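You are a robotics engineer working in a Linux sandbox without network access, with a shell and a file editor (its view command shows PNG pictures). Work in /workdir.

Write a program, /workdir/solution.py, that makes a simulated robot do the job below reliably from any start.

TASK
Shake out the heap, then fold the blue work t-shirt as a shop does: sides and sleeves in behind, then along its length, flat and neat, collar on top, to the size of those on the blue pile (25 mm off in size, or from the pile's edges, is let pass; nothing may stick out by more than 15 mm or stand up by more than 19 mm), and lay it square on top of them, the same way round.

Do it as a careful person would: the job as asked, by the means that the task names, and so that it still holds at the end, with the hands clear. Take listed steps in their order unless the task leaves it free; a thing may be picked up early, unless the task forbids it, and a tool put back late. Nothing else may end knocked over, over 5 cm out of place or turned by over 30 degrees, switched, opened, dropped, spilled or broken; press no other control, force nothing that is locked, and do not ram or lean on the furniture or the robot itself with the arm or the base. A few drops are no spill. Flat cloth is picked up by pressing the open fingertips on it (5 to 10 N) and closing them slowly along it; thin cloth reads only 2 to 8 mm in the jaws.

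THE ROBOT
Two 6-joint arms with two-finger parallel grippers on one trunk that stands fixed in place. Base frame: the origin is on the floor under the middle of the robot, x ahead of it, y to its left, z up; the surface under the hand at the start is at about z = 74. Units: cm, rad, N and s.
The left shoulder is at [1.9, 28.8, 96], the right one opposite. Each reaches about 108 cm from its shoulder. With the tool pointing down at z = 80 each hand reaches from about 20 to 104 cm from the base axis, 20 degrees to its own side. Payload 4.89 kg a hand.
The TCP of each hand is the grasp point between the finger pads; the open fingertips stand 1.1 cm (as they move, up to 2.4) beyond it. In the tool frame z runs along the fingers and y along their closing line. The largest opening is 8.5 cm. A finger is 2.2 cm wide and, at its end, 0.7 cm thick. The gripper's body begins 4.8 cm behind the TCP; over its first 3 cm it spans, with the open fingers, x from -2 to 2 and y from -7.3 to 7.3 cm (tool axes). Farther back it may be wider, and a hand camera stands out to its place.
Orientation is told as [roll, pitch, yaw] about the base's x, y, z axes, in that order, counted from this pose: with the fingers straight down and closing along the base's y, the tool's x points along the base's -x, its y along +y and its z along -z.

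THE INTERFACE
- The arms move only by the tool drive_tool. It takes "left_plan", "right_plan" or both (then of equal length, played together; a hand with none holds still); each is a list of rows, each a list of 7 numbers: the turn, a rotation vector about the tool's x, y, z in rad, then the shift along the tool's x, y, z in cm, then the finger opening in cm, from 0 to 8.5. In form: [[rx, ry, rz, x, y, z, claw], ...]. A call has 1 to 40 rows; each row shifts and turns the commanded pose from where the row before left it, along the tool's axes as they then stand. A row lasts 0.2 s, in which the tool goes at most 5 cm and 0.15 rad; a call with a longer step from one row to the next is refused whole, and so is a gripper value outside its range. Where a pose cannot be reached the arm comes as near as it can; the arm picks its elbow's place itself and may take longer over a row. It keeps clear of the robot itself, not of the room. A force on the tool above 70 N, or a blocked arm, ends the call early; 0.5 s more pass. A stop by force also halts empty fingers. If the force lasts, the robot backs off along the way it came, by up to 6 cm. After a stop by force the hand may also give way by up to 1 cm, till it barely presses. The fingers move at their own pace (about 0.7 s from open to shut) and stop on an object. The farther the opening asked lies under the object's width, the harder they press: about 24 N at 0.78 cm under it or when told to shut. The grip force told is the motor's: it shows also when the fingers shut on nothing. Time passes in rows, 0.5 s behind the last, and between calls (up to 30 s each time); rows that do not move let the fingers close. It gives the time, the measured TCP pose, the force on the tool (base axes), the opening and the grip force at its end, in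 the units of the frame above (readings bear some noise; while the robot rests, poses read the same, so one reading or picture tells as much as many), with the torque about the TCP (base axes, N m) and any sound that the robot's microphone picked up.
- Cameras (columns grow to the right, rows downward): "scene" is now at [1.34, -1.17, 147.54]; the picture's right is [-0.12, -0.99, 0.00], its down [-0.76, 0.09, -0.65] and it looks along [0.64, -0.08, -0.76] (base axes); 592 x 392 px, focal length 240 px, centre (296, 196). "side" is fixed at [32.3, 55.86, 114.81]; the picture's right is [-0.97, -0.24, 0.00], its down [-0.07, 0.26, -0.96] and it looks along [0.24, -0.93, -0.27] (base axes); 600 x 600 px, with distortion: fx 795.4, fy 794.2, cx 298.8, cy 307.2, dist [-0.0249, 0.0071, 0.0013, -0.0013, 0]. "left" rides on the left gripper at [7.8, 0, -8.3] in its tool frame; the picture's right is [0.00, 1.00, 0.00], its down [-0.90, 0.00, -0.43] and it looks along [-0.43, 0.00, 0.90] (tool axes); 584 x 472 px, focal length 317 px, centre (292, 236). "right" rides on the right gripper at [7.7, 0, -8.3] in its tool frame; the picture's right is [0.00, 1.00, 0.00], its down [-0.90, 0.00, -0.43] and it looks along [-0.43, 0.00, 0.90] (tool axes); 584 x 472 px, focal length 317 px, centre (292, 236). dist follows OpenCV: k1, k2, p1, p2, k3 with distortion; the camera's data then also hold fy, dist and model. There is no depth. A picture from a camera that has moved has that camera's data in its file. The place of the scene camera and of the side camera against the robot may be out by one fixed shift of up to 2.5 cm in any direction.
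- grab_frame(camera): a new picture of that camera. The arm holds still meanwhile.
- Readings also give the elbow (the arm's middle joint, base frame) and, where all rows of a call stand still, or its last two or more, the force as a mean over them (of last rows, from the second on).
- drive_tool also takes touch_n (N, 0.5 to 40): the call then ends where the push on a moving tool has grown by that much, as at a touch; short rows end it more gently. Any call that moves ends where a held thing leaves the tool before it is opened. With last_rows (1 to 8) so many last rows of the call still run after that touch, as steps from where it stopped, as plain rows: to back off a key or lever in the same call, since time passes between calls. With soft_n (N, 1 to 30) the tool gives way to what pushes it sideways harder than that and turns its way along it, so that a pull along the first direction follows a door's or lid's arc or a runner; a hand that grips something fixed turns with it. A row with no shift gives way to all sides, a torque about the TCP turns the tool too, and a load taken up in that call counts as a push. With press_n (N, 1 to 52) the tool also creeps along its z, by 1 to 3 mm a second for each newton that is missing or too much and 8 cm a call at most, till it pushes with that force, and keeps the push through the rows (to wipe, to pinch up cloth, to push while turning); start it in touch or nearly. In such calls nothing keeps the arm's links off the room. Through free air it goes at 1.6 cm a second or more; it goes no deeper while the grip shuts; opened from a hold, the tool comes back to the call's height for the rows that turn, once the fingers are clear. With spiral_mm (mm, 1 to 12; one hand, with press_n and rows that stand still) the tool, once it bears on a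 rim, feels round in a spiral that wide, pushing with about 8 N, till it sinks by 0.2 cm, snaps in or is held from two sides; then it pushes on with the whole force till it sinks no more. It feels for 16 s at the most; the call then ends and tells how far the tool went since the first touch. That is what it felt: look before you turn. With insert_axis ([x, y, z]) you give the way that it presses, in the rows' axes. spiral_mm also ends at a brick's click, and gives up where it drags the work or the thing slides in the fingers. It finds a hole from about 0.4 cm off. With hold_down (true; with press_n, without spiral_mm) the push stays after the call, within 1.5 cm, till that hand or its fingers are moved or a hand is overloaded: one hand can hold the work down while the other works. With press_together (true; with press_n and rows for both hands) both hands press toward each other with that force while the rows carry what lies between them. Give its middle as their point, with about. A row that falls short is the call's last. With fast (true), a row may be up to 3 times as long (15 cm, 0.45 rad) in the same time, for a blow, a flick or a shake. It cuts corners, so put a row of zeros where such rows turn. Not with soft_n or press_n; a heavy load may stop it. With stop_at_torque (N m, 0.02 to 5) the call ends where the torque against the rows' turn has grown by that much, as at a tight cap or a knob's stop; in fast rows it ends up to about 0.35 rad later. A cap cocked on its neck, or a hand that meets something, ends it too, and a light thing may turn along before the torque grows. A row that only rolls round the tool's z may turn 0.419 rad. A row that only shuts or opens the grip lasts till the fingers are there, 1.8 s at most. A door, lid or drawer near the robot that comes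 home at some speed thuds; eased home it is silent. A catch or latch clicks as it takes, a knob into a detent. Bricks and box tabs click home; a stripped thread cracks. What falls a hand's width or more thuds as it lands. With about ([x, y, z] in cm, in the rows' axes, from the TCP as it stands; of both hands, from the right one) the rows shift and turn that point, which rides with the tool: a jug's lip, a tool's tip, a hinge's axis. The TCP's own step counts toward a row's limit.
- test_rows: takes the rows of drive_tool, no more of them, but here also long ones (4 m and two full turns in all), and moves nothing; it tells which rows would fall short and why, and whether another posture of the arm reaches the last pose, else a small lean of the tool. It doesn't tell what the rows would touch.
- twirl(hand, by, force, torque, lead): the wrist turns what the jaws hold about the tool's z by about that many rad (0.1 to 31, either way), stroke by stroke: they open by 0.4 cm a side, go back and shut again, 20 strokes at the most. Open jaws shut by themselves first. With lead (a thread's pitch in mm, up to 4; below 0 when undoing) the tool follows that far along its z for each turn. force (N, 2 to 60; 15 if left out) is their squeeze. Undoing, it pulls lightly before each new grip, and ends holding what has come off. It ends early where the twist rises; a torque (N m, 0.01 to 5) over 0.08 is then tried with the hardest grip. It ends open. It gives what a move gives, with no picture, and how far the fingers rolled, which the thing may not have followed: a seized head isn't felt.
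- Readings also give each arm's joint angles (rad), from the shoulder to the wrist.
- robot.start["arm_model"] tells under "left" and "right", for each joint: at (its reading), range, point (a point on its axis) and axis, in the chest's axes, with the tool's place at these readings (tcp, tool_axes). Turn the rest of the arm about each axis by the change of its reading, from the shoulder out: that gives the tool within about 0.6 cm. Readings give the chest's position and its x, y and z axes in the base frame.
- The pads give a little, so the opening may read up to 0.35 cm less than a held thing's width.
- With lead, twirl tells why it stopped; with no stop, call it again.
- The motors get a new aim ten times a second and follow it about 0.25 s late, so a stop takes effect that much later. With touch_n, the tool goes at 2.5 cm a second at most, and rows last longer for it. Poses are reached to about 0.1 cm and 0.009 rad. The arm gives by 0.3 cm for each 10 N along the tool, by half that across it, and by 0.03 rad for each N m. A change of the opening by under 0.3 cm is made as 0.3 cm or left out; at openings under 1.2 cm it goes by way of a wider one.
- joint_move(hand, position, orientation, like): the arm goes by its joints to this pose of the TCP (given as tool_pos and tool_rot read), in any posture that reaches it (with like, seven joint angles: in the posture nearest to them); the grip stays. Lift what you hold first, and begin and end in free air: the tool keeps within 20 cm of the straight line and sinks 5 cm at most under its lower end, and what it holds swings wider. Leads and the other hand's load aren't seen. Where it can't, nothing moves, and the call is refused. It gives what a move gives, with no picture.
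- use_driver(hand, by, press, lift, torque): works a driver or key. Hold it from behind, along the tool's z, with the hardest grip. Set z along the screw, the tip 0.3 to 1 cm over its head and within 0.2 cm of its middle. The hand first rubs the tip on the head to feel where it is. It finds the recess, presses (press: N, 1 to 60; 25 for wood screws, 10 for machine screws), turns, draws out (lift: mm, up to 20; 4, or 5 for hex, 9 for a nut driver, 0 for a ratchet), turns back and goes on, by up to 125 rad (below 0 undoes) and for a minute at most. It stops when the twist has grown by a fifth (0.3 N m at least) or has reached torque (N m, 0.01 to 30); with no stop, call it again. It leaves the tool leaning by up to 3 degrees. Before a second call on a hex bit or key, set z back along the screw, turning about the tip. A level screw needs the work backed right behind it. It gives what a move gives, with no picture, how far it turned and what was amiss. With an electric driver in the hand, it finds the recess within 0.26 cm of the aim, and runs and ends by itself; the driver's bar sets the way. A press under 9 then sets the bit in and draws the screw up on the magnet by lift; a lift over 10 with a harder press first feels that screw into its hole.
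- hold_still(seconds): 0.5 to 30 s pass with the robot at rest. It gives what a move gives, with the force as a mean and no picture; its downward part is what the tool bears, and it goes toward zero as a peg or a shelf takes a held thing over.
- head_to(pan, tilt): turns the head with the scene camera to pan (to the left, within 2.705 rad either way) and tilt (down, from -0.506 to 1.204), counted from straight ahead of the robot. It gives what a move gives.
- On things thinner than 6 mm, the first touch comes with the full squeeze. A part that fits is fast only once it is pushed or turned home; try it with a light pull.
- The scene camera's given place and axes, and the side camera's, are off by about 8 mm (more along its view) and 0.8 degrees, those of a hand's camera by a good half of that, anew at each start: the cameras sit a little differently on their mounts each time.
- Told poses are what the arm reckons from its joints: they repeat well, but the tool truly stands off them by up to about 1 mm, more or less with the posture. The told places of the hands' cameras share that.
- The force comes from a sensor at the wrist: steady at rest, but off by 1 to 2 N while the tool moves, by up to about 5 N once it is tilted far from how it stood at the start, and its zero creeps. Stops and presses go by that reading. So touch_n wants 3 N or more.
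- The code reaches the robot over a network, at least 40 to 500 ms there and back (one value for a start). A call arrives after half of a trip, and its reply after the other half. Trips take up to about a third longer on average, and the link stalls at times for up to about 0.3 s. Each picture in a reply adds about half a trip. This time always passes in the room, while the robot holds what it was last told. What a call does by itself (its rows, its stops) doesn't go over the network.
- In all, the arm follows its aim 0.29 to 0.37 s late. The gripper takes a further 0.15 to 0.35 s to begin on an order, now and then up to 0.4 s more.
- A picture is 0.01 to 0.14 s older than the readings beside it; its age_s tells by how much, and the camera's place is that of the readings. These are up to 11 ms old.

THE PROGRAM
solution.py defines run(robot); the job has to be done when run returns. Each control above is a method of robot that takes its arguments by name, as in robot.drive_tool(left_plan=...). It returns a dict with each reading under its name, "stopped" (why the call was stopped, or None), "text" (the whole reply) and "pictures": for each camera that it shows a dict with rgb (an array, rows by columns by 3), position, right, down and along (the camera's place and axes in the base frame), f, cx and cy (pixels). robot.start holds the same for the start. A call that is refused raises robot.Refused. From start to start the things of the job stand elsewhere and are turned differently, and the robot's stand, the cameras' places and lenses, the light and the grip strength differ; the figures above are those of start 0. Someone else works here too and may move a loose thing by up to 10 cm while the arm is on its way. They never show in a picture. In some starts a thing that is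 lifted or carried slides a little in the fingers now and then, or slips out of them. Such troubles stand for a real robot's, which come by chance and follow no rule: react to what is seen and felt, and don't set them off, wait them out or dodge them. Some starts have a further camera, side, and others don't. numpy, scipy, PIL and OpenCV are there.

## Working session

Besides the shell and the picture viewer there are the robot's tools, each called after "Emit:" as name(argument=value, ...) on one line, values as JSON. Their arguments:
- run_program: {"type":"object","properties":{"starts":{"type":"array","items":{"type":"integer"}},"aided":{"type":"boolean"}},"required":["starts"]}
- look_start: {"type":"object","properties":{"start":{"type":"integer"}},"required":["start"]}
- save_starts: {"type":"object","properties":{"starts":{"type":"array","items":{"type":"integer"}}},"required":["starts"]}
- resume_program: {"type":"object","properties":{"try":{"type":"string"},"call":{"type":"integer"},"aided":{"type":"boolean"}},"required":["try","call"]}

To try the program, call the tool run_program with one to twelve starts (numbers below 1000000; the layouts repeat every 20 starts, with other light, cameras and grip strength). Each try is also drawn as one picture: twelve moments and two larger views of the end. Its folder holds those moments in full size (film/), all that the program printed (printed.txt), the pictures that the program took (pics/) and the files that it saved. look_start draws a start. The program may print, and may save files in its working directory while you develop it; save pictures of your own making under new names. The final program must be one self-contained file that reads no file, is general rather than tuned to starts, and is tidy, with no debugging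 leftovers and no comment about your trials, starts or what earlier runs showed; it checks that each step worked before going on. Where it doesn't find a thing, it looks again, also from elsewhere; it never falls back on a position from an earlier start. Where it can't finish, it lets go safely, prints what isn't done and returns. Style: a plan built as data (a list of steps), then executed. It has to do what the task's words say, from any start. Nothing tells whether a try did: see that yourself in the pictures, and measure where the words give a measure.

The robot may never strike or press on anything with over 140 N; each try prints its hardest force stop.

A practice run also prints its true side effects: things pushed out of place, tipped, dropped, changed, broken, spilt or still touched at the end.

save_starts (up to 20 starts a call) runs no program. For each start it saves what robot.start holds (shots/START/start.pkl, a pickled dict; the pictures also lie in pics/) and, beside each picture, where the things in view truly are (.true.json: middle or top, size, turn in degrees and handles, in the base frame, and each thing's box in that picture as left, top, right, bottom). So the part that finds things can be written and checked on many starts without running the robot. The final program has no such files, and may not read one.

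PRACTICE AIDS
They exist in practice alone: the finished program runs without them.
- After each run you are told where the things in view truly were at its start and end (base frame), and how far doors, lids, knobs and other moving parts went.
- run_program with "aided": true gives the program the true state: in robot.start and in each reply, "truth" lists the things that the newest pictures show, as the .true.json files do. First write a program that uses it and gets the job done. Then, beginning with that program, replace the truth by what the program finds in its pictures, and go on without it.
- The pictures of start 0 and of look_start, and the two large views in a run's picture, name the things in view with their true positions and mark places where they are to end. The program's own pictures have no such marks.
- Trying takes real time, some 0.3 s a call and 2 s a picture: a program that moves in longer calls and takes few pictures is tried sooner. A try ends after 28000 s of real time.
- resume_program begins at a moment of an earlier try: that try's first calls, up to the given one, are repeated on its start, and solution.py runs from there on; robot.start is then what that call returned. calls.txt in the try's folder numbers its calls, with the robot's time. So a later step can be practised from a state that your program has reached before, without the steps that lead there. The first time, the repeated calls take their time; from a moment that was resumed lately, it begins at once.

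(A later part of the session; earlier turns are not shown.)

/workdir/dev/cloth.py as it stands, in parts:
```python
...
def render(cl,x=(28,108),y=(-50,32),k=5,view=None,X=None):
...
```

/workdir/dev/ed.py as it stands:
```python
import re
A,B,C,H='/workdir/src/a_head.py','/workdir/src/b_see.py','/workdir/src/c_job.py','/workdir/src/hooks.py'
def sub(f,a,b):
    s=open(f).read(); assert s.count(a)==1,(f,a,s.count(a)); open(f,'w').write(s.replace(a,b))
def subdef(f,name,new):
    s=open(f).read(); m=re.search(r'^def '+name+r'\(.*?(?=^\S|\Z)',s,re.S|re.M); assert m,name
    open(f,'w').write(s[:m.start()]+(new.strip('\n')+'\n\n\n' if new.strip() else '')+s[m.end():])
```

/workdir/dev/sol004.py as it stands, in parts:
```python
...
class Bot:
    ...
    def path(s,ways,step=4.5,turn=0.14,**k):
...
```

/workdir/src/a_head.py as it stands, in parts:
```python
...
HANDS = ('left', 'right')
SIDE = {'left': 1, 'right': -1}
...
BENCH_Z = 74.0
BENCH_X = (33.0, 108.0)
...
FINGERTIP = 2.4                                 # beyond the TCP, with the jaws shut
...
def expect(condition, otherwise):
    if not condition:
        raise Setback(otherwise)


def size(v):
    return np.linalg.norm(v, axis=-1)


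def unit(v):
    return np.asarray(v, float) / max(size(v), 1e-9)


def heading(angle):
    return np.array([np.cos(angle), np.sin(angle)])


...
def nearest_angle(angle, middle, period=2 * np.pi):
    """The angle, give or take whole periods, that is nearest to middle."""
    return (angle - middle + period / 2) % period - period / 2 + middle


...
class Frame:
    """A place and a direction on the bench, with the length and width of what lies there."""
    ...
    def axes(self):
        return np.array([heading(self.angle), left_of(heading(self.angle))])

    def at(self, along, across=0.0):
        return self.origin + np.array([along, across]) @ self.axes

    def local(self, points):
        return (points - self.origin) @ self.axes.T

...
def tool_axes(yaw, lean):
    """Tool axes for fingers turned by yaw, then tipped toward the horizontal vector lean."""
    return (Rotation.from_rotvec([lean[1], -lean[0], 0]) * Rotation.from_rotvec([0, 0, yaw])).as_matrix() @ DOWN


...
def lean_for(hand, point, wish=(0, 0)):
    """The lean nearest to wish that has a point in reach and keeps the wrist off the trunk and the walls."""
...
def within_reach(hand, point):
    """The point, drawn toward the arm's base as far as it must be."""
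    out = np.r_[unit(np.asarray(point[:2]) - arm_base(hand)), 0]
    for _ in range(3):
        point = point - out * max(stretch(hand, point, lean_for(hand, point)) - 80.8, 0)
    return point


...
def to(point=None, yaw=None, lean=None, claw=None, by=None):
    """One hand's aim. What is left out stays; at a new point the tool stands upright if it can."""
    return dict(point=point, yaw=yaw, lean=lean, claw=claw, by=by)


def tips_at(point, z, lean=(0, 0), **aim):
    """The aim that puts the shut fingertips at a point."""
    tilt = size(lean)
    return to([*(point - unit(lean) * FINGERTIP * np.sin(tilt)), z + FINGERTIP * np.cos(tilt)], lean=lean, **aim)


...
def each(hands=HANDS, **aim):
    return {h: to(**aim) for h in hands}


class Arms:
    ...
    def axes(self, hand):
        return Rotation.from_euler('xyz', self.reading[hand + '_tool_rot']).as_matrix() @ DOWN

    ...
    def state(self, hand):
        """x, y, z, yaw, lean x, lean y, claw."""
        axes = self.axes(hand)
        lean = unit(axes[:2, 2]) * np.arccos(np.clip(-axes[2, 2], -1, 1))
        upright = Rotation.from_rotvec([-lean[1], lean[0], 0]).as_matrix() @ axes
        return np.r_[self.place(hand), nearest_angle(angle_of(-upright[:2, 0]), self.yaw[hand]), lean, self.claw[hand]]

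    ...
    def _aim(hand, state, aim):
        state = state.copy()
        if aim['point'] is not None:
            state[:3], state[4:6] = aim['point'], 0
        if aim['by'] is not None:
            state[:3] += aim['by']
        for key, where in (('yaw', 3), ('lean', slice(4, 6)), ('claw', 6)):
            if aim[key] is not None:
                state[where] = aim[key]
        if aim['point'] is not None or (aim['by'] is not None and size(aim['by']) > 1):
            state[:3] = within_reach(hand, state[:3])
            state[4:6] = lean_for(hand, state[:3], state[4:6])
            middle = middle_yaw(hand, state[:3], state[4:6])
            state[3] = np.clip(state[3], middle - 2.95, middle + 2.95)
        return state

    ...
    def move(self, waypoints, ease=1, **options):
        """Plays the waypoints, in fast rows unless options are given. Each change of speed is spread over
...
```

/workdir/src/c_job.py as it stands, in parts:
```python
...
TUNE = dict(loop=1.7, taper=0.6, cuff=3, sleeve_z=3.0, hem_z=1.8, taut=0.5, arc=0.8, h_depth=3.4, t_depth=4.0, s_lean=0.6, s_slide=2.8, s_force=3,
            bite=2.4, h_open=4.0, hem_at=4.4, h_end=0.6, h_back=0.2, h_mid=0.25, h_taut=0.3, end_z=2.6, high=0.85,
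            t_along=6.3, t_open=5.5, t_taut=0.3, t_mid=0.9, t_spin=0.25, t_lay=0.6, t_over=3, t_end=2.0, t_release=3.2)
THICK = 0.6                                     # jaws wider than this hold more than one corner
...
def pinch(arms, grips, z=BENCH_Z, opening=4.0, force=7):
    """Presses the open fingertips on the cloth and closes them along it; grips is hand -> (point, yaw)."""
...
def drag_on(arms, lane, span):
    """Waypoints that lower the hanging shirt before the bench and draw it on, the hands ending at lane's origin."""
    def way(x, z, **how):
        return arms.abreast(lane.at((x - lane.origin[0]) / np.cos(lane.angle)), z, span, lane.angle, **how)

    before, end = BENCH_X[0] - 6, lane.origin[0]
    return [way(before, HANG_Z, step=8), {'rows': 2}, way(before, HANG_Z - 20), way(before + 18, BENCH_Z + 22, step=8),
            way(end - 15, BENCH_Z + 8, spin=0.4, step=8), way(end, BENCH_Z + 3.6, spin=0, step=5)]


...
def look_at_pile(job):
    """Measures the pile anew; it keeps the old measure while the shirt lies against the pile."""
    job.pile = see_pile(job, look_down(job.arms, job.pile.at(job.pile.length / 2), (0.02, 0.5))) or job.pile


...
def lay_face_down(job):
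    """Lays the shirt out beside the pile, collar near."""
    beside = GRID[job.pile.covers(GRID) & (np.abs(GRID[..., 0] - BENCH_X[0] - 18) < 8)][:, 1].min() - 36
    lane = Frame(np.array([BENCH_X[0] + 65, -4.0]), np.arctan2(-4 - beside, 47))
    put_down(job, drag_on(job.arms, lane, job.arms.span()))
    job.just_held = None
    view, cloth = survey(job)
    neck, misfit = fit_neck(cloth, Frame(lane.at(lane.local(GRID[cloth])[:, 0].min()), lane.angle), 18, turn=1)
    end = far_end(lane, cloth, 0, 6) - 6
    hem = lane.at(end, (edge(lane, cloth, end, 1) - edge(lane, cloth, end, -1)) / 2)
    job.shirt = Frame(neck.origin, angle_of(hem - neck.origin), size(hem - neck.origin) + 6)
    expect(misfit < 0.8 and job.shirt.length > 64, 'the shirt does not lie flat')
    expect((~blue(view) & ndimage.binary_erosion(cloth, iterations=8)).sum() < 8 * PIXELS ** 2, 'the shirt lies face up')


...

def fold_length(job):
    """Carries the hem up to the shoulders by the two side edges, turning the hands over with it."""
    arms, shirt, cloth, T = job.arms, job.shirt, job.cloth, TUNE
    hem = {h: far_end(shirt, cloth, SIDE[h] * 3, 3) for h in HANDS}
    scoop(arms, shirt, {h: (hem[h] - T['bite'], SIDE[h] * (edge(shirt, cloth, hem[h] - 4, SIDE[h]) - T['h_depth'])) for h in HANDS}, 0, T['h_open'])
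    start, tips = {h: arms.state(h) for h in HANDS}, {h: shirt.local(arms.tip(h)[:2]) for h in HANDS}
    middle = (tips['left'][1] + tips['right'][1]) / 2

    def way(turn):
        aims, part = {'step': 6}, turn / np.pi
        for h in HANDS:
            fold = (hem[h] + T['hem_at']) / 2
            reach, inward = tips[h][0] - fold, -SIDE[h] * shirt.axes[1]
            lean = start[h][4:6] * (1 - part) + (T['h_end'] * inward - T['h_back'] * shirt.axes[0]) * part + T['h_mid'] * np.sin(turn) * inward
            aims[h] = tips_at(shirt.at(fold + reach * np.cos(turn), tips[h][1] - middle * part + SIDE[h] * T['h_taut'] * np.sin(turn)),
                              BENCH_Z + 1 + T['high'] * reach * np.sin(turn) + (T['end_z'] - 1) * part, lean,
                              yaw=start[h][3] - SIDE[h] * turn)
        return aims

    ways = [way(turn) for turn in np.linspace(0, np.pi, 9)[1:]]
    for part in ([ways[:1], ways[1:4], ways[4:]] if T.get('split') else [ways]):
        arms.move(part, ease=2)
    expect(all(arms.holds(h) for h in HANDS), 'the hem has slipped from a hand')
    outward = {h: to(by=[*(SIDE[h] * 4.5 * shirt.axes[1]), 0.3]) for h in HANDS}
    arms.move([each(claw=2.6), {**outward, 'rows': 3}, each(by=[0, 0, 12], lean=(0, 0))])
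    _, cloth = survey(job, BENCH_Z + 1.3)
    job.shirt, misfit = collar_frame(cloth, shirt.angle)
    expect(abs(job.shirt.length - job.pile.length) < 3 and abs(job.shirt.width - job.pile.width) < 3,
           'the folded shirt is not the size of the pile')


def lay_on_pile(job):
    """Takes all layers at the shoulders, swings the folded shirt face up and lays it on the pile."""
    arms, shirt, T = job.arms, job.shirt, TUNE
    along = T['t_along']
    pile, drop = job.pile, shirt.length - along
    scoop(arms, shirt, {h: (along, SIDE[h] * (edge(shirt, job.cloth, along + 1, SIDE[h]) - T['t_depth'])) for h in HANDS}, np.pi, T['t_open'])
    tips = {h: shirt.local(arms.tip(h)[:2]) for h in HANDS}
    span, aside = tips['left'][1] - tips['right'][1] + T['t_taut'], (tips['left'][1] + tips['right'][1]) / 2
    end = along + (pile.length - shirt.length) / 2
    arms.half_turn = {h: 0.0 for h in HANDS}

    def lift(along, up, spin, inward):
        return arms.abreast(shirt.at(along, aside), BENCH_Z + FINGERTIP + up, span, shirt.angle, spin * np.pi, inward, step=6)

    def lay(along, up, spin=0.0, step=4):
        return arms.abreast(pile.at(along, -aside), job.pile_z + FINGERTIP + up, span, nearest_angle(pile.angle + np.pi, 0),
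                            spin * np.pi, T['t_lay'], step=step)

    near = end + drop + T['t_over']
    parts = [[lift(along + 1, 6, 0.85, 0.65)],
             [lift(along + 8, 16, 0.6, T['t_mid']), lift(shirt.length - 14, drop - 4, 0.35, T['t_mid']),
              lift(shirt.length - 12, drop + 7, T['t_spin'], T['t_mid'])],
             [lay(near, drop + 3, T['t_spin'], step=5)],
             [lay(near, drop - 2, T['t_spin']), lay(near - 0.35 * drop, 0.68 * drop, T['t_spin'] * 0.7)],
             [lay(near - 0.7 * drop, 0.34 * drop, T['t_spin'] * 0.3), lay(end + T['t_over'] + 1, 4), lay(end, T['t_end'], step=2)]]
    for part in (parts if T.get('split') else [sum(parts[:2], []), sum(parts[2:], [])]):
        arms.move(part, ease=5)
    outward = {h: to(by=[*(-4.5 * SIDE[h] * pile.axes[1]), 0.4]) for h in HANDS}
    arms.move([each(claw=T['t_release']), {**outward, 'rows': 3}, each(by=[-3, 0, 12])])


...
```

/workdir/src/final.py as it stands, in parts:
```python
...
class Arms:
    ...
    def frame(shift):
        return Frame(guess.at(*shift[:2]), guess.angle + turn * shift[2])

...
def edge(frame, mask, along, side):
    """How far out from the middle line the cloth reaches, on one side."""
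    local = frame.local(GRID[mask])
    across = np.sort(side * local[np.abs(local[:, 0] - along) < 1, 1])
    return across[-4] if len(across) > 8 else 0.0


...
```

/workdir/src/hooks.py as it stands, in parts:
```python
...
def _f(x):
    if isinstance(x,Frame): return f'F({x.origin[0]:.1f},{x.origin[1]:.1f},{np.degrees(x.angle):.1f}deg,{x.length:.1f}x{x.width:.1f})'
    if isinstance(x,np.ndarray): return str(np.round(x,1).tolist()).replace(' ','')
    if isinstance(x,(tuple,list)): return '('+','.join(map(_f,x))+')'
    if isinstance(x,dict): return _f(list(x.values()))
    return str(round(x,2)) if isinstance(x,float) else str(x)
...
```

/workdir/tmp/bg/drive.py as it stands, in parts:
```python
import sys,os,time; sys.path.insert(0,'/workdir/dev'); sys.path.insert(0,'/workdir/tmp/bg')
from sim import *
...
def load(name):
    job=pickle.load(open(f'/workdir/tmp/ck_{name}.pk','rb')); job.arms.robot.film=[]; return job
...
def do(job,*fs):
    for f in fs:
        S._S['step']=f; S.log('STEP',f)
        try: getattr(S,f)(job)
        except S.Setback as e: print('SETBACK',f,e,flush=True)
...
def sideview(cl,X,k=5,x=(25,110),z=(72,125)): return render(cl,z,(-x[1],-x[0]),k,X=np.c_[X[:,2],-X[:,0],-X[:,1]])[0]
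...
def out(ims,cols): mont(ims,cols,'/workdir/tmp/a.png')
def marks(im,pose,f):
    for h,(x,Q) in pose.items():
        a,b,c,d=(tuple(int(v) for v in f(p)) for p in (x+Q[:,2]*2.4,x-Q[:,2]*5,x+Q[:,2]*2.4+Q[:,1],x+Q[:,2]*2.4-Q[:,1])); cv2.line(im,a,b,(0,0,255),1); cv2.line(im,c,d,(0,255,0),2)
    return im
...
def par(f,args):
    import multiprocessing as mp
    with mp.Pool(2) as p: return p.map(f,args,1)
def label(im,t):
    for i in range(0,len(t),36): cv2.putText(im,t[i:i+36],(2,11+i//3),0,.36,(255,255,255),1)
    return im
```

```bash
cd /workdir; cp src/c_job.py tmp/c_job_015.py; cp src/a_head.py tmp/a_head_015.py; python - <<'E'
import sys; sys.path.insert(0,'dev')
from ed import *
sub(A,'''def tips_at(point, z, lean=(0, 0), **aim):
    """The aim that puts the shut fingertips at a point."""
    tilt = size(lean)
    return to([*(point - unit(lean) * FINGERTIP * np.sin(tilt)), z + FINGERTIP * np.cos(tilt)], lean=lean, **aim)
''','''def to_tips(lean):
    """The way from the TCP to the shut fingertips."""
    return FINGERTIP * tool_axes(0, lean)[:, 2]


def tips_at(point, z, lean=(0, 0), **aim):
    """The aim that puts the shut fingertips at a point."""
    return to(np.r_[point, z] - to_tips(lean), lean=lean, **aim)
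''')
sub(A,'''            state[:3] = within_reach(hand, state[:3])
            state[4:6] = lean_for(hand, state[:3], state[4:6])
''','''            wish, tips = state[4:6].copy(), state[:3] + to_tips(state[4:6])
            for _ in range(3):                  # a lean that has to change turns about the fingertips
                state[:3] = within_reach(hand, tips - to_tips(state[4:6]))
                state[4:6] = lean_for(hand, state[:3], wish)
''')
sub(C,"Frame(np.array([BENCH_X[0] + 65, -4.0])","Frame(np.array([BENCH_X[0] + 66.5, -4.0])")
sub(C,"way(end, BENCH_Z + 3.6, spin=0, step=5)","way(end, BENCH_Z + 3.9, spin=0, step=5)")
sub(C,"""hem_at=4.4, h_end=0.6, h_back=0.2, h_mid=0.25, h_taut=0.3, end_z=2.6, high=0.85,
            t_along=6.3, t_open=5.5, t_taut=0.3, t_mid=0.9, t_spin=0.25, t_lay=0.6, t_over=3, t_end=2.0, t_release=3.2)""",
"""hem_at=10.2, h_end=0.6, h_back=0.2, h_mid=0.25, h_taut=0.3, h_wide=1.5, end_z=2.6, high=0.85,
            f_bite=1.6, f_in=3.0, f_open=5.0, f_lean=0.9, f_start=1.5, f_turn=0.5, f_end=-0.6, f_z=1.8, f_hang=0.0, f_taut=0.0)""")
sub(C,"SIDE[h] * T['h_taut'] * np.sin(turn)),","SIDE[h] * (T['h_taut'] * np.sin(turn) + T['h_wide'] * min(4 * part, 1))),")
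subdef(C,'lay_on_pile','''
def lay_on_pile(job):
    """Lifts the shirt by its fold, lands the collar at the far end of the pile and lays the rest toward the robot."""
    arms, shirt, T = job.arms, job.shirt, TUNE
    if T.get('look', 1):
        look_at_pile(job)
    pile, drop = job.pile, shirt.length - T['f_bite']
    half = (edge(shirt, job.cloth, drop - 2, 1) + edge(shirt, job.cloth, drop - 2, -1)) / 2 - T['f_in']
    skew = {'left': 0.0, 'right': T['f_turn']}
    pinch(arms, {h: (shirt.at(drop, SIDE[h] * half), shirt.angle - SIDE[h] * np.pi / 2 - skew[h]) for h in HANDS},
          z=BENCH_Z + 0.7, opening=T['f_open'], force=8)
    end = drop + (pile.length - shirt.length) / 2 + T['f_end']

    def way(frame, along, z, flip, lean=0.0, step=6):
        """flip goes from -1, with the shirt on the robot's side of the hands, to 1, with it beyond them."""
        ahead = Frame(frame.at(along), nearest_angle(frame.angle, 0, np.pi))
        return {'step': step, **{h: tips_at(ahead.at(0, SIDE[h] * (half + T['f_taut'])), z, lean * heading(ahead.angle + skew[h]),
                                            yaw=ahead.angle - SIDE[h] * np.pi / 2 + flip * skew[h]) for h in HANDS}}

    start, top, lean = T['f_start'], job.pile_z + drop + T['f_hang'], T['f_lean']
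    parts = [[way(shirt, drop - 2, BENCH_Z + 8, -1), way(shirt, 0.6 * drop, BENCH_Z + 0.7 * drop, -0.5), way(shirt, 0.5 * drop, top + 3, 0, 0.2)],
             [way(pile, start, top + 3, 1, lean, 5), {'rows': 2}],
             [way(pile, start, top - 1, 1, lean, 3), way(pile, start + 0.3 * (end - start), top - 0.3 * drop, 1, lean, 4)],
             [way(pile, end - 4, job.pile_z + 5.5, 1, 0.5, 4), way(pile, end, job.pile_z + T['f_z'], 1, 0.3, 2)]]
    for part in (parts if T.get('split') else [sum(parts[:2], []), sum(parts[2:], [])]):
        arms.move(part, ease=5)
    back = np.r_[pile.axes[0], 0.2]
    arms.move([each(claw=3.5), {**each(by=2 * back), 'rows': 2}, each(by=[0, 0, 12], lean=(0, 0))])
''')
sub(C,"expect(abs(job.shirt.length - job.pile.length) < 3 and","expect(abs(job.shirt.length - job.pile.length - 2.5) < 2.5 and")
E
cat > tmp/s5.py <<'E'
import sys; sys.path.insert(0,'/workdir/dev')
from drive import *
base=dict(S.TUNE,split=1)
def f(a):
    name,kw=a; S.TUNE.clear(); S.TUNE.update(base); S.TUNE.update(kw); job=load('strip_'+name); job.arms.robot.verbose=0; do(job,'fold_length'); m=job.arms.robot
    X,Y=(30,76),(-32,12)
    ims=[label(top(job,5,X,Y),name+str(list(kw.items())).replace("'",'').replace(' ',''))]; L=S._f(job.shirt)
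    m.film=[]; do(job,'lay_on_pile'); cs=sorted({fr[0] for fr in m.film}); print(L,cs)
    for c in cs[-4:-2]:
        n,x,pose=[fr for fr in m.film if fr[0]==c][-1]
        if c==cs[-4]: ims.append(render(m.cl,(76,122),(26,70),5,X=np.c_[x[:,2],x[:,1],-x[:,0]])[0]); print({h:(pose[h][0].round(1),pose[h][1][:,2].round(2)) for h in pose})
        ims.append(marks(sideview(m.cl,x,5,(48,92),(76,122)),pose,lambda p:((p[0]-48)*5,(122-p[2])*5)))
    ims.append(top(job,5,(38,84),(22,66))); ims.append(top(job,5,(38,84),(22,66),under=True))
    loc=job.pile.local(m.cl.x[:,:2]); print(name,kw,'extent',loc.min(0).round(1),loc.max(0).round(1),S._f(job.pile))
    return np.hstack(ims)
V=eval(sys.argv[1]); out(par(f,[(n,v) for n in sys.argv[2] for v in V]),1)
E
./mk.sh; time python tmp/s5.py "[{},dict(f_turn=0)]" abc
```

```text
SETBACK fold_length the folded shirt is not the size of the pile
SETBACK fold_length the folded shirt is not the size of the pile
F(34.3,-12.7,6.9deg,36.5x36.0) [72, 73, 74, 75, 76, 77, 78]
{'left': (array([ 71.8,  58.2, 117. ]), array([ 0.74,  0.36, -0.57])), 'right': (array([ 76.8,  36.3, 116.5]), array([ 0.63,  0.69, -0.36]))}
a {'f_turn': 0} extent [  1.9 -19.5] [40.3 19.9] F(77.9,49.6,196.5deg,36.7x27.5)
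SETBACK fold_length the folded shirt is not the size of the pile
F(34.3,-12.7,6.9deg,36.5x36.0) [72, 73, 74, 75, 76, 77, 78]
{'left': (array([ 71.8,  58.2, 117. ]), array([ 0.74,  0.36, -0.57])), 'right': (array([ 76.8,  36.3, 116.5]), array([ 0.63,  0.69, -0.36]))}
a {} extent [  1.8 -18.5] [40.1 20.6] F(77.9,49.6,196.5deg,36.7x27.5)
SETBACK fold_length the folded shirt is not the size of the pile
F(34.4,-13.2,9.9deg,36.7x31.0) [72, 73, 74, 75, 76, 77, 78]
{'left': (array([ 71.8,  58.7, 117.2]), array([ 0.74,  0.37, -0.56])), 'right': (array([ 77.3,  35.7, 116.8]), array([ 0.63,  0.69, -0.36]))}
b {} extent [  1.8 -16.3] [39.5 19.1] F(78.0,49.2,195.5deg,36.7x27.5)
SETBACK fold_length the folded shirt is not the size of the pile
F(34.4,-13.2,9.9deg,36.7x31.0) [72, 73, 74, 75, 76, 77, 78]
{'left': (array([ 71.8,  58.7, 117.2]), array([ 0.74,  0.37, -0.56])), 'right': (array([ 77.4,  35.7, 116.8]), array([ 0.63,  0.69, -0.36]))}
b {'f_turn': 0} extent [  1.9 -16.1] [39.3 16. ] F(78.0,49.2,195.5deg,36.7x27.5)
SETBACK fold_length the folded shirt is not the size of the pile
F(34.0,-10.4,5.4deg,36.5x31.9) [72, 73, 74, 75, 76, 77, 78]
{'left': (array([ 71.8,  58.6, 117. ]), array([ 0.74,  0.37, -0.57])), 'right': (array([ 77.2,  36. , 116.5]), array([ 0.63,  0.69, -0.36]))}
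c {} extent [  1.8 -15.6] [39.5 16.6] F(78.0,49.4,196.0deg,36.6x27.5)
F(34.0,-10.4,5.4deg,36.5x31.9) [72, 73, 74, 75, 76, 77, 78]
{'left': (array([ 71.8,  58.6, 117. ]), array([ 0.74,  0.37, -0.57])), 'right': (array([ 77.2,  36. , 116.5]), array([ 0.63,  0.69, -0.36]))}
c {'f_turn': 0} extent [  1.7 -16.2] [39.3 16. ] F(78.0,49.4,196.0deg,36.6x27.5)
real	2m25.378s
user	4m45.087s
sys	0m0.689s
```

View /workdir/tmp/a.png

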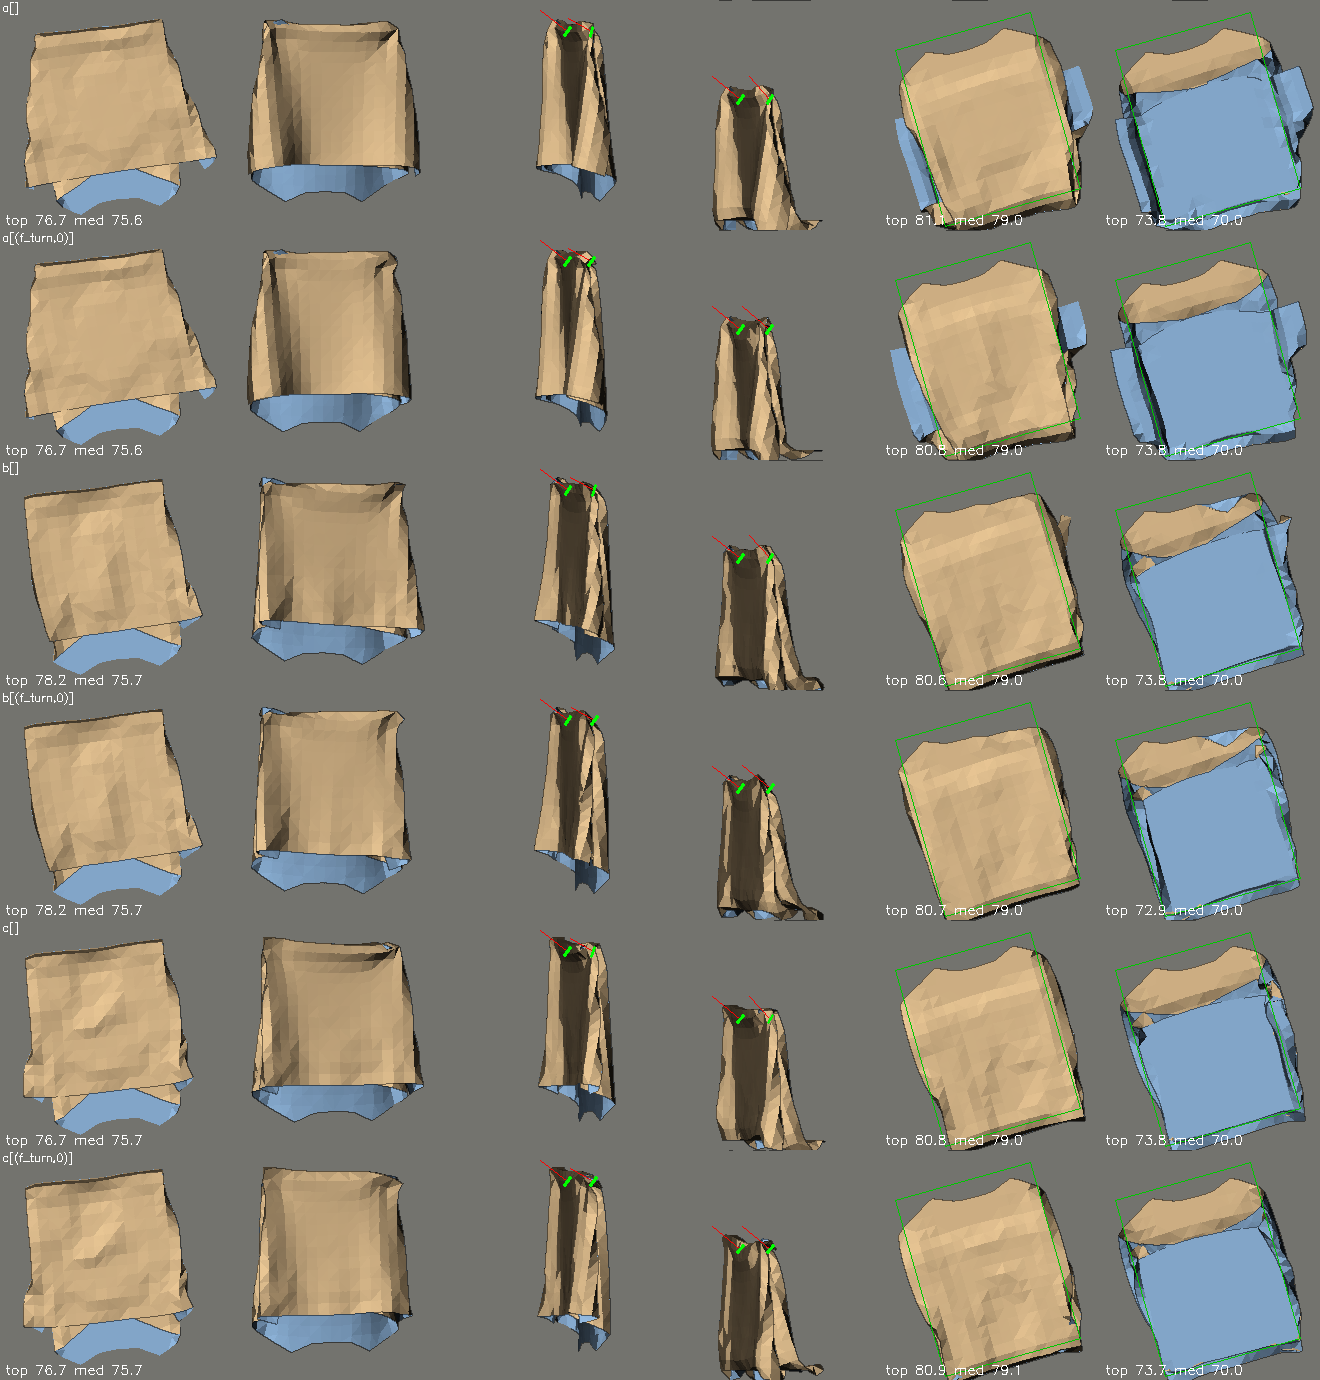

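```bash
cd /workdir; cat src/a_head.py
```

```text
"""Shakes out a heaped t-shirt, folds it to the size of the pile beside it and lays it on that pile.

Lengths are in cm and angles in rad, in the robot's base frame. On a shirt, "along" counts from the
collar's points toward the hem and "across" from the middle line.
"""
from dataclasses import dataclass
from itertools import combinations
from typing import Callable

import cv2
import numpy as np
from numpy.lib.stride_tricks import sliding_window_view
from scipy import ndimage, optimize
from scipy.spatial.transform import Rotation

HANDS = ('left', 'right')
SIDE = {'left': 1, 'right': -1}
OTHER = {'left': 'right', 'right': 'left'}
BENCH_Z = 74.0
BENCH_X = (33.0, 108.0)
BENCH_Y = (-54.0, 70.0)
FINGERTIP = 2.4                                 # beyond the TCP, with the jaws shut


class Setback(Exception):
    """A step has not come off; the message says what was seen or felt."""


def expect(condition, otherwise):
    if not condition:
        raise Setback(otherwise)


def size(v):
    return np.linalg.norm(v, axis=-1)


def unit(v):
    return np.asarray(v, float) / max(size(v), 1e-9)


def heading(angle):
    return np.array([np.cos(angle), np.sin(angle)])


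def angle_of(v):
    return float(np.arctan2(v[1], v[0]))


def left_of(v):
    return np.array([-v[1], v[0]])


def nearest_angle(angle, middle, period=2 * np.pi):
    """The angle, give or take whole periods, that is nearest to middle."""
    return (angle - middle + period / 2) % period - period / 2 + middle


@dataclass
class Frame:
    """A place and a direction on the bench, with the length and width of what lies there."""
    origin: np.ndarray
    angle: float
    length: float = 0.0
    width: float = 0.0

    @property
    def axes(self):
        return np.array([heading(self.angle), left_of(heading(self.angle))])

    def at(self, along, across=0.0):
        return self.origin + np.array([along, across]) @ self.axes

    def local(self, points):
        return (points - self.origin) @ self.axes.T

    def covers(self, points, margin=0.0):
        offsets = np.abs(self.local(points) - [self.length / 2, 0])
        return (offsets < np.array([self.length, self.width]) / 2 + margin).all(-1)


# ---------------------------------------------------------------- moving

DOWN = np.diag([-1.0, 1.0, -1.0])


def tool_axes(yaw, lean):
    """Tool axes for fingers turned by yaw, then tipped toward the horizontal vector lean."""
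    return (Rotation.from_rotvec([lean[1], -lean[0], 0]) * Rotation.from_rotvec([0, 0, yaw])).as_matrix() @ DOWN


def arm_base(hand):
    return np.array([6.0, 42.0 * SIDE[hand]])


def arm_plane(hand, point, lean=(0, 0)):
    """The direction of the upright plane that an arm bends in, and how far out in it the wrist is."""
    wrist = np.asarray(point[:2]) - 24.2 * np.sin(size(lean)) * unit(lean) - arm_base(hand)
    aside = np.arcsin(min(13.3 / size(wrist), 1))
    return angle_of(wrist) + SIDE[hand] * aside, size(wrist) * np.cos(aside)


def stretch(hand, point, lean):
    """The distance from shoulder to wrist that a tool pose asks of an arm (81.7 cm is a straight arm)."""
    tilt = size(lean)
    direction, radius = arm_plane(hand, point, lean)
    tipped = np.arctan2(np.sin(tilt) * unit(lean) @ heading(direction), np.cos(tilt))
    return np.hypot(radius - 10 * np.cos(tipped), point[2] - 96 + 24.2 * np.cos(tilt) - 10 * np.sin(tipped))


def lean_for(hand, point, wish=(0, 0)):
    """The lean nearest to wish that has a point in reach and keeps the wrist off the trunk and the walls."""
    out = np.asarray(point[:2]) - arm_base(hand)
    lean = np.array(wish, float)
    lean -= unit(out) * max(lean @ unit(out) - np.arcsin(np.clip((size(out) - 34) / 24.2, 0, 1)), 0)
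    aside = point[1] * SIDE[hand] - (49 if hand == 'left' else 38)
    lean[1] = SIDE[hand] * max(lean[1] * SIDE[hand], min(aside / 22, 0.8))
    if stretch(hand, point, lean) <= 78.5:
        return lean
    leans = np.linspace(lean, unit(out) * 1.2, 41)
    return leans[np.argmin([max(stretch(hand, point, each), 78.5) for each in leans])]


def middle_yaw(hand, point, lean):
    """The yaw at which an arm's last joint is in the middle of its range."""
    tipped = Rotation.from_rotvec([lean[1], -lean[0], 0])
    normal = np.r_[left_of(heading(arm_plane(hand, point, lean)[0])), 0]
    return angle_of(np.cross(tipped.inv().apply(normal), [0, 0, 1]))


def within_reach(hand, point):
    """The point, drawn toward the arm's base as far as it must be."""
    out = np.r_[unit(np.asarray(point[:2]) - arm_base(hand)), 0]
    for _ in range(3):
        point = point - out * max(stretch(hand, point, lean_for(hand, point)) - 80.8, 0)
    return point


def room_for(points):
    """How much room is left with each hand at its point on the bench; below 0 if they cannot both get there."""
    lines = [np.linspace(arm_base(h), points[h], 25) for h in HANDS]
    apart = size(lines[0][:, None] - lines[1][None]).min()
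    return min(apart - 15, *(107 - size(points[h] - arm_base(h)) for h in HANDS))


def to(point=None, yaw=None, lean=None, claw=None, by=None):
    """One hand's aim. What is left out stays; at a new point the tool stands upright if it can."""
    return dict(point=point, yaw=yaw, lean=lean, claw=claw, by=by)


def to_tips(lean):
    """The way from the TCP to the shut fingertips."""
    return FINGERTIP * tool_axes(0, lean)[:, 2]


def tips_at(point, z, lean=(0, 0), **aim):
    """The aim that puts the shut fingertips at a point."""
    return to(np.r_[point, z] - to_tips(lean), lean=lean, **aim)


def parked(hand):
    return to([38, 46 if hand == 'left' else -38, 132], 0, claw=4)


def each(hands=HANDS, **aim):
    return {h: to(**aim) for h in hands}


class Arms:
    """Turns lists of waypoints into drive_tool rows. A waypoint is a dict: hand -> to(...), and
    optionally 'step' (cm a row) and 'rows' (at least so many)."""

    def __init__(self, robot):
        self.robot, self.reading = robot, robot.start
        self.claw = {h: 0.0 if self.width(h) < 1.2 else min(self.width(h), 8.5) for h in HANDS}
        self.yaw = {h: 0.0 for h in HANDS}
        self.half_turn = {h: 0.0 for h in HANDS}
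        self.mount_error = {h: np.zeros(6) for h in HANDS}

    def call(self, control, **arguments):
        reply = getattr(self.robot, control)(**arguments)
        if 'left_tool_pos' in reply:
            self.reading = reply
        return reply

    def picture(self, camera):
        return self.call('grab_frame', camera=camera)['pictures'][camera]

    def place(self, hand):
        return np.array(self.reading[hand + '_tool_pos'], float)

    def axes(self, hand):
        return Rotation.from_euler('xyz', self.reading[hand + '_tool_rot']).as_matrix() @ DOWN

    def tip(self, hand):
        return self.place(hand) + FINGERTIP * self.axes(hand)[:, 2]

    def width(self, hand):
        return self.reading[hand + '_grip_width']

    def holds(self, hand):
        return self.claw[hand] == 0 and self.width(hand) > 0.12

    def span(self):
        return size(self.place('left') - self.place('right'))

    def state(self, hand):
        """x, y, z, yaw, lean x, lean y, claw."""
        axes = self.axes(hand)
        lean = unit(axes[:2, 2]) * np.arccos(np.clip(-axes[2, 2], -1, 1))
        upright = Rotation.from_rotvec([-lean[1], lean[0], 0]).as_matrix() @ axes
        return np.r_[self.place(hand), nearest_angle(angle_of(-upright[:2, 0]), self.yaw[hand]), lean, self.claw[hand]]

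    def abreast(self, middle, z, span, angle=0.0, spin=np.pi / 2, inward=0.0, **way):
        """A waypoint for both hands, side by side across angle, with the fingers tipped inward. What they
        pinch trails behind them at spin 0, hangs at a quarter turn and lies ahead of them at a half turn."""
        line = Frame(np.asarray(middle, float), angle)
        return {**way, **{h: tips_at(line.at(0, SIDE[h] * span / 2), z - FINGERTIP, -SIDE[h] * inward * line.axes[1],
                                     yaw=angle - SIDE[h] * spin + self.half_turn[h]) for h in HANDS}}

    @staticmethod
    def _aim(hand, state, aim):
        state = state.copy()
        if aim['point'] is not None:
            state[:3], state[4:6] = aim['point'], 0
        if aim['by'] is not None:
            state[:3] += aim['by']
        for key, where in (('yaw', 3), ('lean', slice(4, 6)), ('claw', 6)):
            if aim[key] is not None:
                state[where] = aim[key]
        if aim['point'] is not None or (aim['by'] is not None and size(aim['by']) > 1):
            wish, tips = state[4:6].copy(), state[:3] + to_tips(state[4:6])
            for _ in range(3):                  # a lean that has to change turns about the fingertips
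                state[:3] = within_reach(hand, tips - to_tips(state[4:6]))
                state[4:6] = lean_for(hand, state[:3], wish)
            middle = middle_yaw(hand, state[:3], state[4:6])
            state[3] = np.clip(state[3], middle - 2.95, middle + 2.95)
        return state

    def _rows(self, hand, track):
        point, axes, rows = self.place(hand), self.axes(hand), []
        for state in track:
            new = tool_axes(state[3], state[4:6])
            row = np.r_[Rotation.from_matrix(axes.T @ new).as_rotvec(), axes.T @ (state[:3] - point), state[6]]
            rows.append(row.tolist())
            point, axes = state[:3], new
        self.yaw[hand], self.claw[hand] = track[-1][3], float(track[-1][6])
        return rows

    def withdrawn(self):
        """Waypoints that draw both hands out from under the shelf and park them."""
        return [{h: to(by=[min(68 - self.place(h)[0], 0), 0, 2]) for h in HANDS}, {h: parked(h) for h in HANDS}]

    def move(self, waypoints, ease=1, **options):
        """Plays the waypoints, in fast rows unless options are given. Each change of speed is spread over
        ease rows, so that what hangs does not swing. Returns whether a touch ended it."""
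        step, turn = (4.0, 0.12) if options else (11.0, 0.33)
        hands = [h for h in HANDS if any(h in way for way in waypoints)]
        now = {h: self.state(h) for h in hands}
        track = {h: [now[h]] * (ease - 1) for h in hands}
        for way in waypoints:
            aim = {h: self._aim(h, now[h], way.get(h, to())) for h in hands}
            changes = np.array([aim[h] - now[h] for h in hands])
            count = max(way.get('rows', 1), *size(changes[:, :3]) / way.get('step', step), *size(changes[:, 3:6]) / turn)
            for h in hands:
                states = np.linspace(now[h], aim[h], int(np.ceil(count - 1e-6)) + 1)[1:]
                states[:, 6] = aim[h][6]
                track[h] += list(states)
            now = aim
        track = {h: sliding_window_view(track[h] + [now[h]] * (ease - 1), ease, axis=0).mean(-1) for h in hands}
        for first in range(0, len(track[hands[0]]), 40):
            part = {h: track[h][first:first + 40] for h in hands}
            plans = {h + '_plan': self._rows(h, part[h]) for h in hands}
            stopped = self.call('drive_tool', **plans, **(options or dict(fast=True)))['stopped']
            if stopped and 'touch_n' in options:
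                return True
            expect(not stopped, stopped)
            for h in hands:
                expect(options or size(self.place(h) - part[h][-1][:3]) < 4, f'the {h} hand fell short of its aim')
        return False
```

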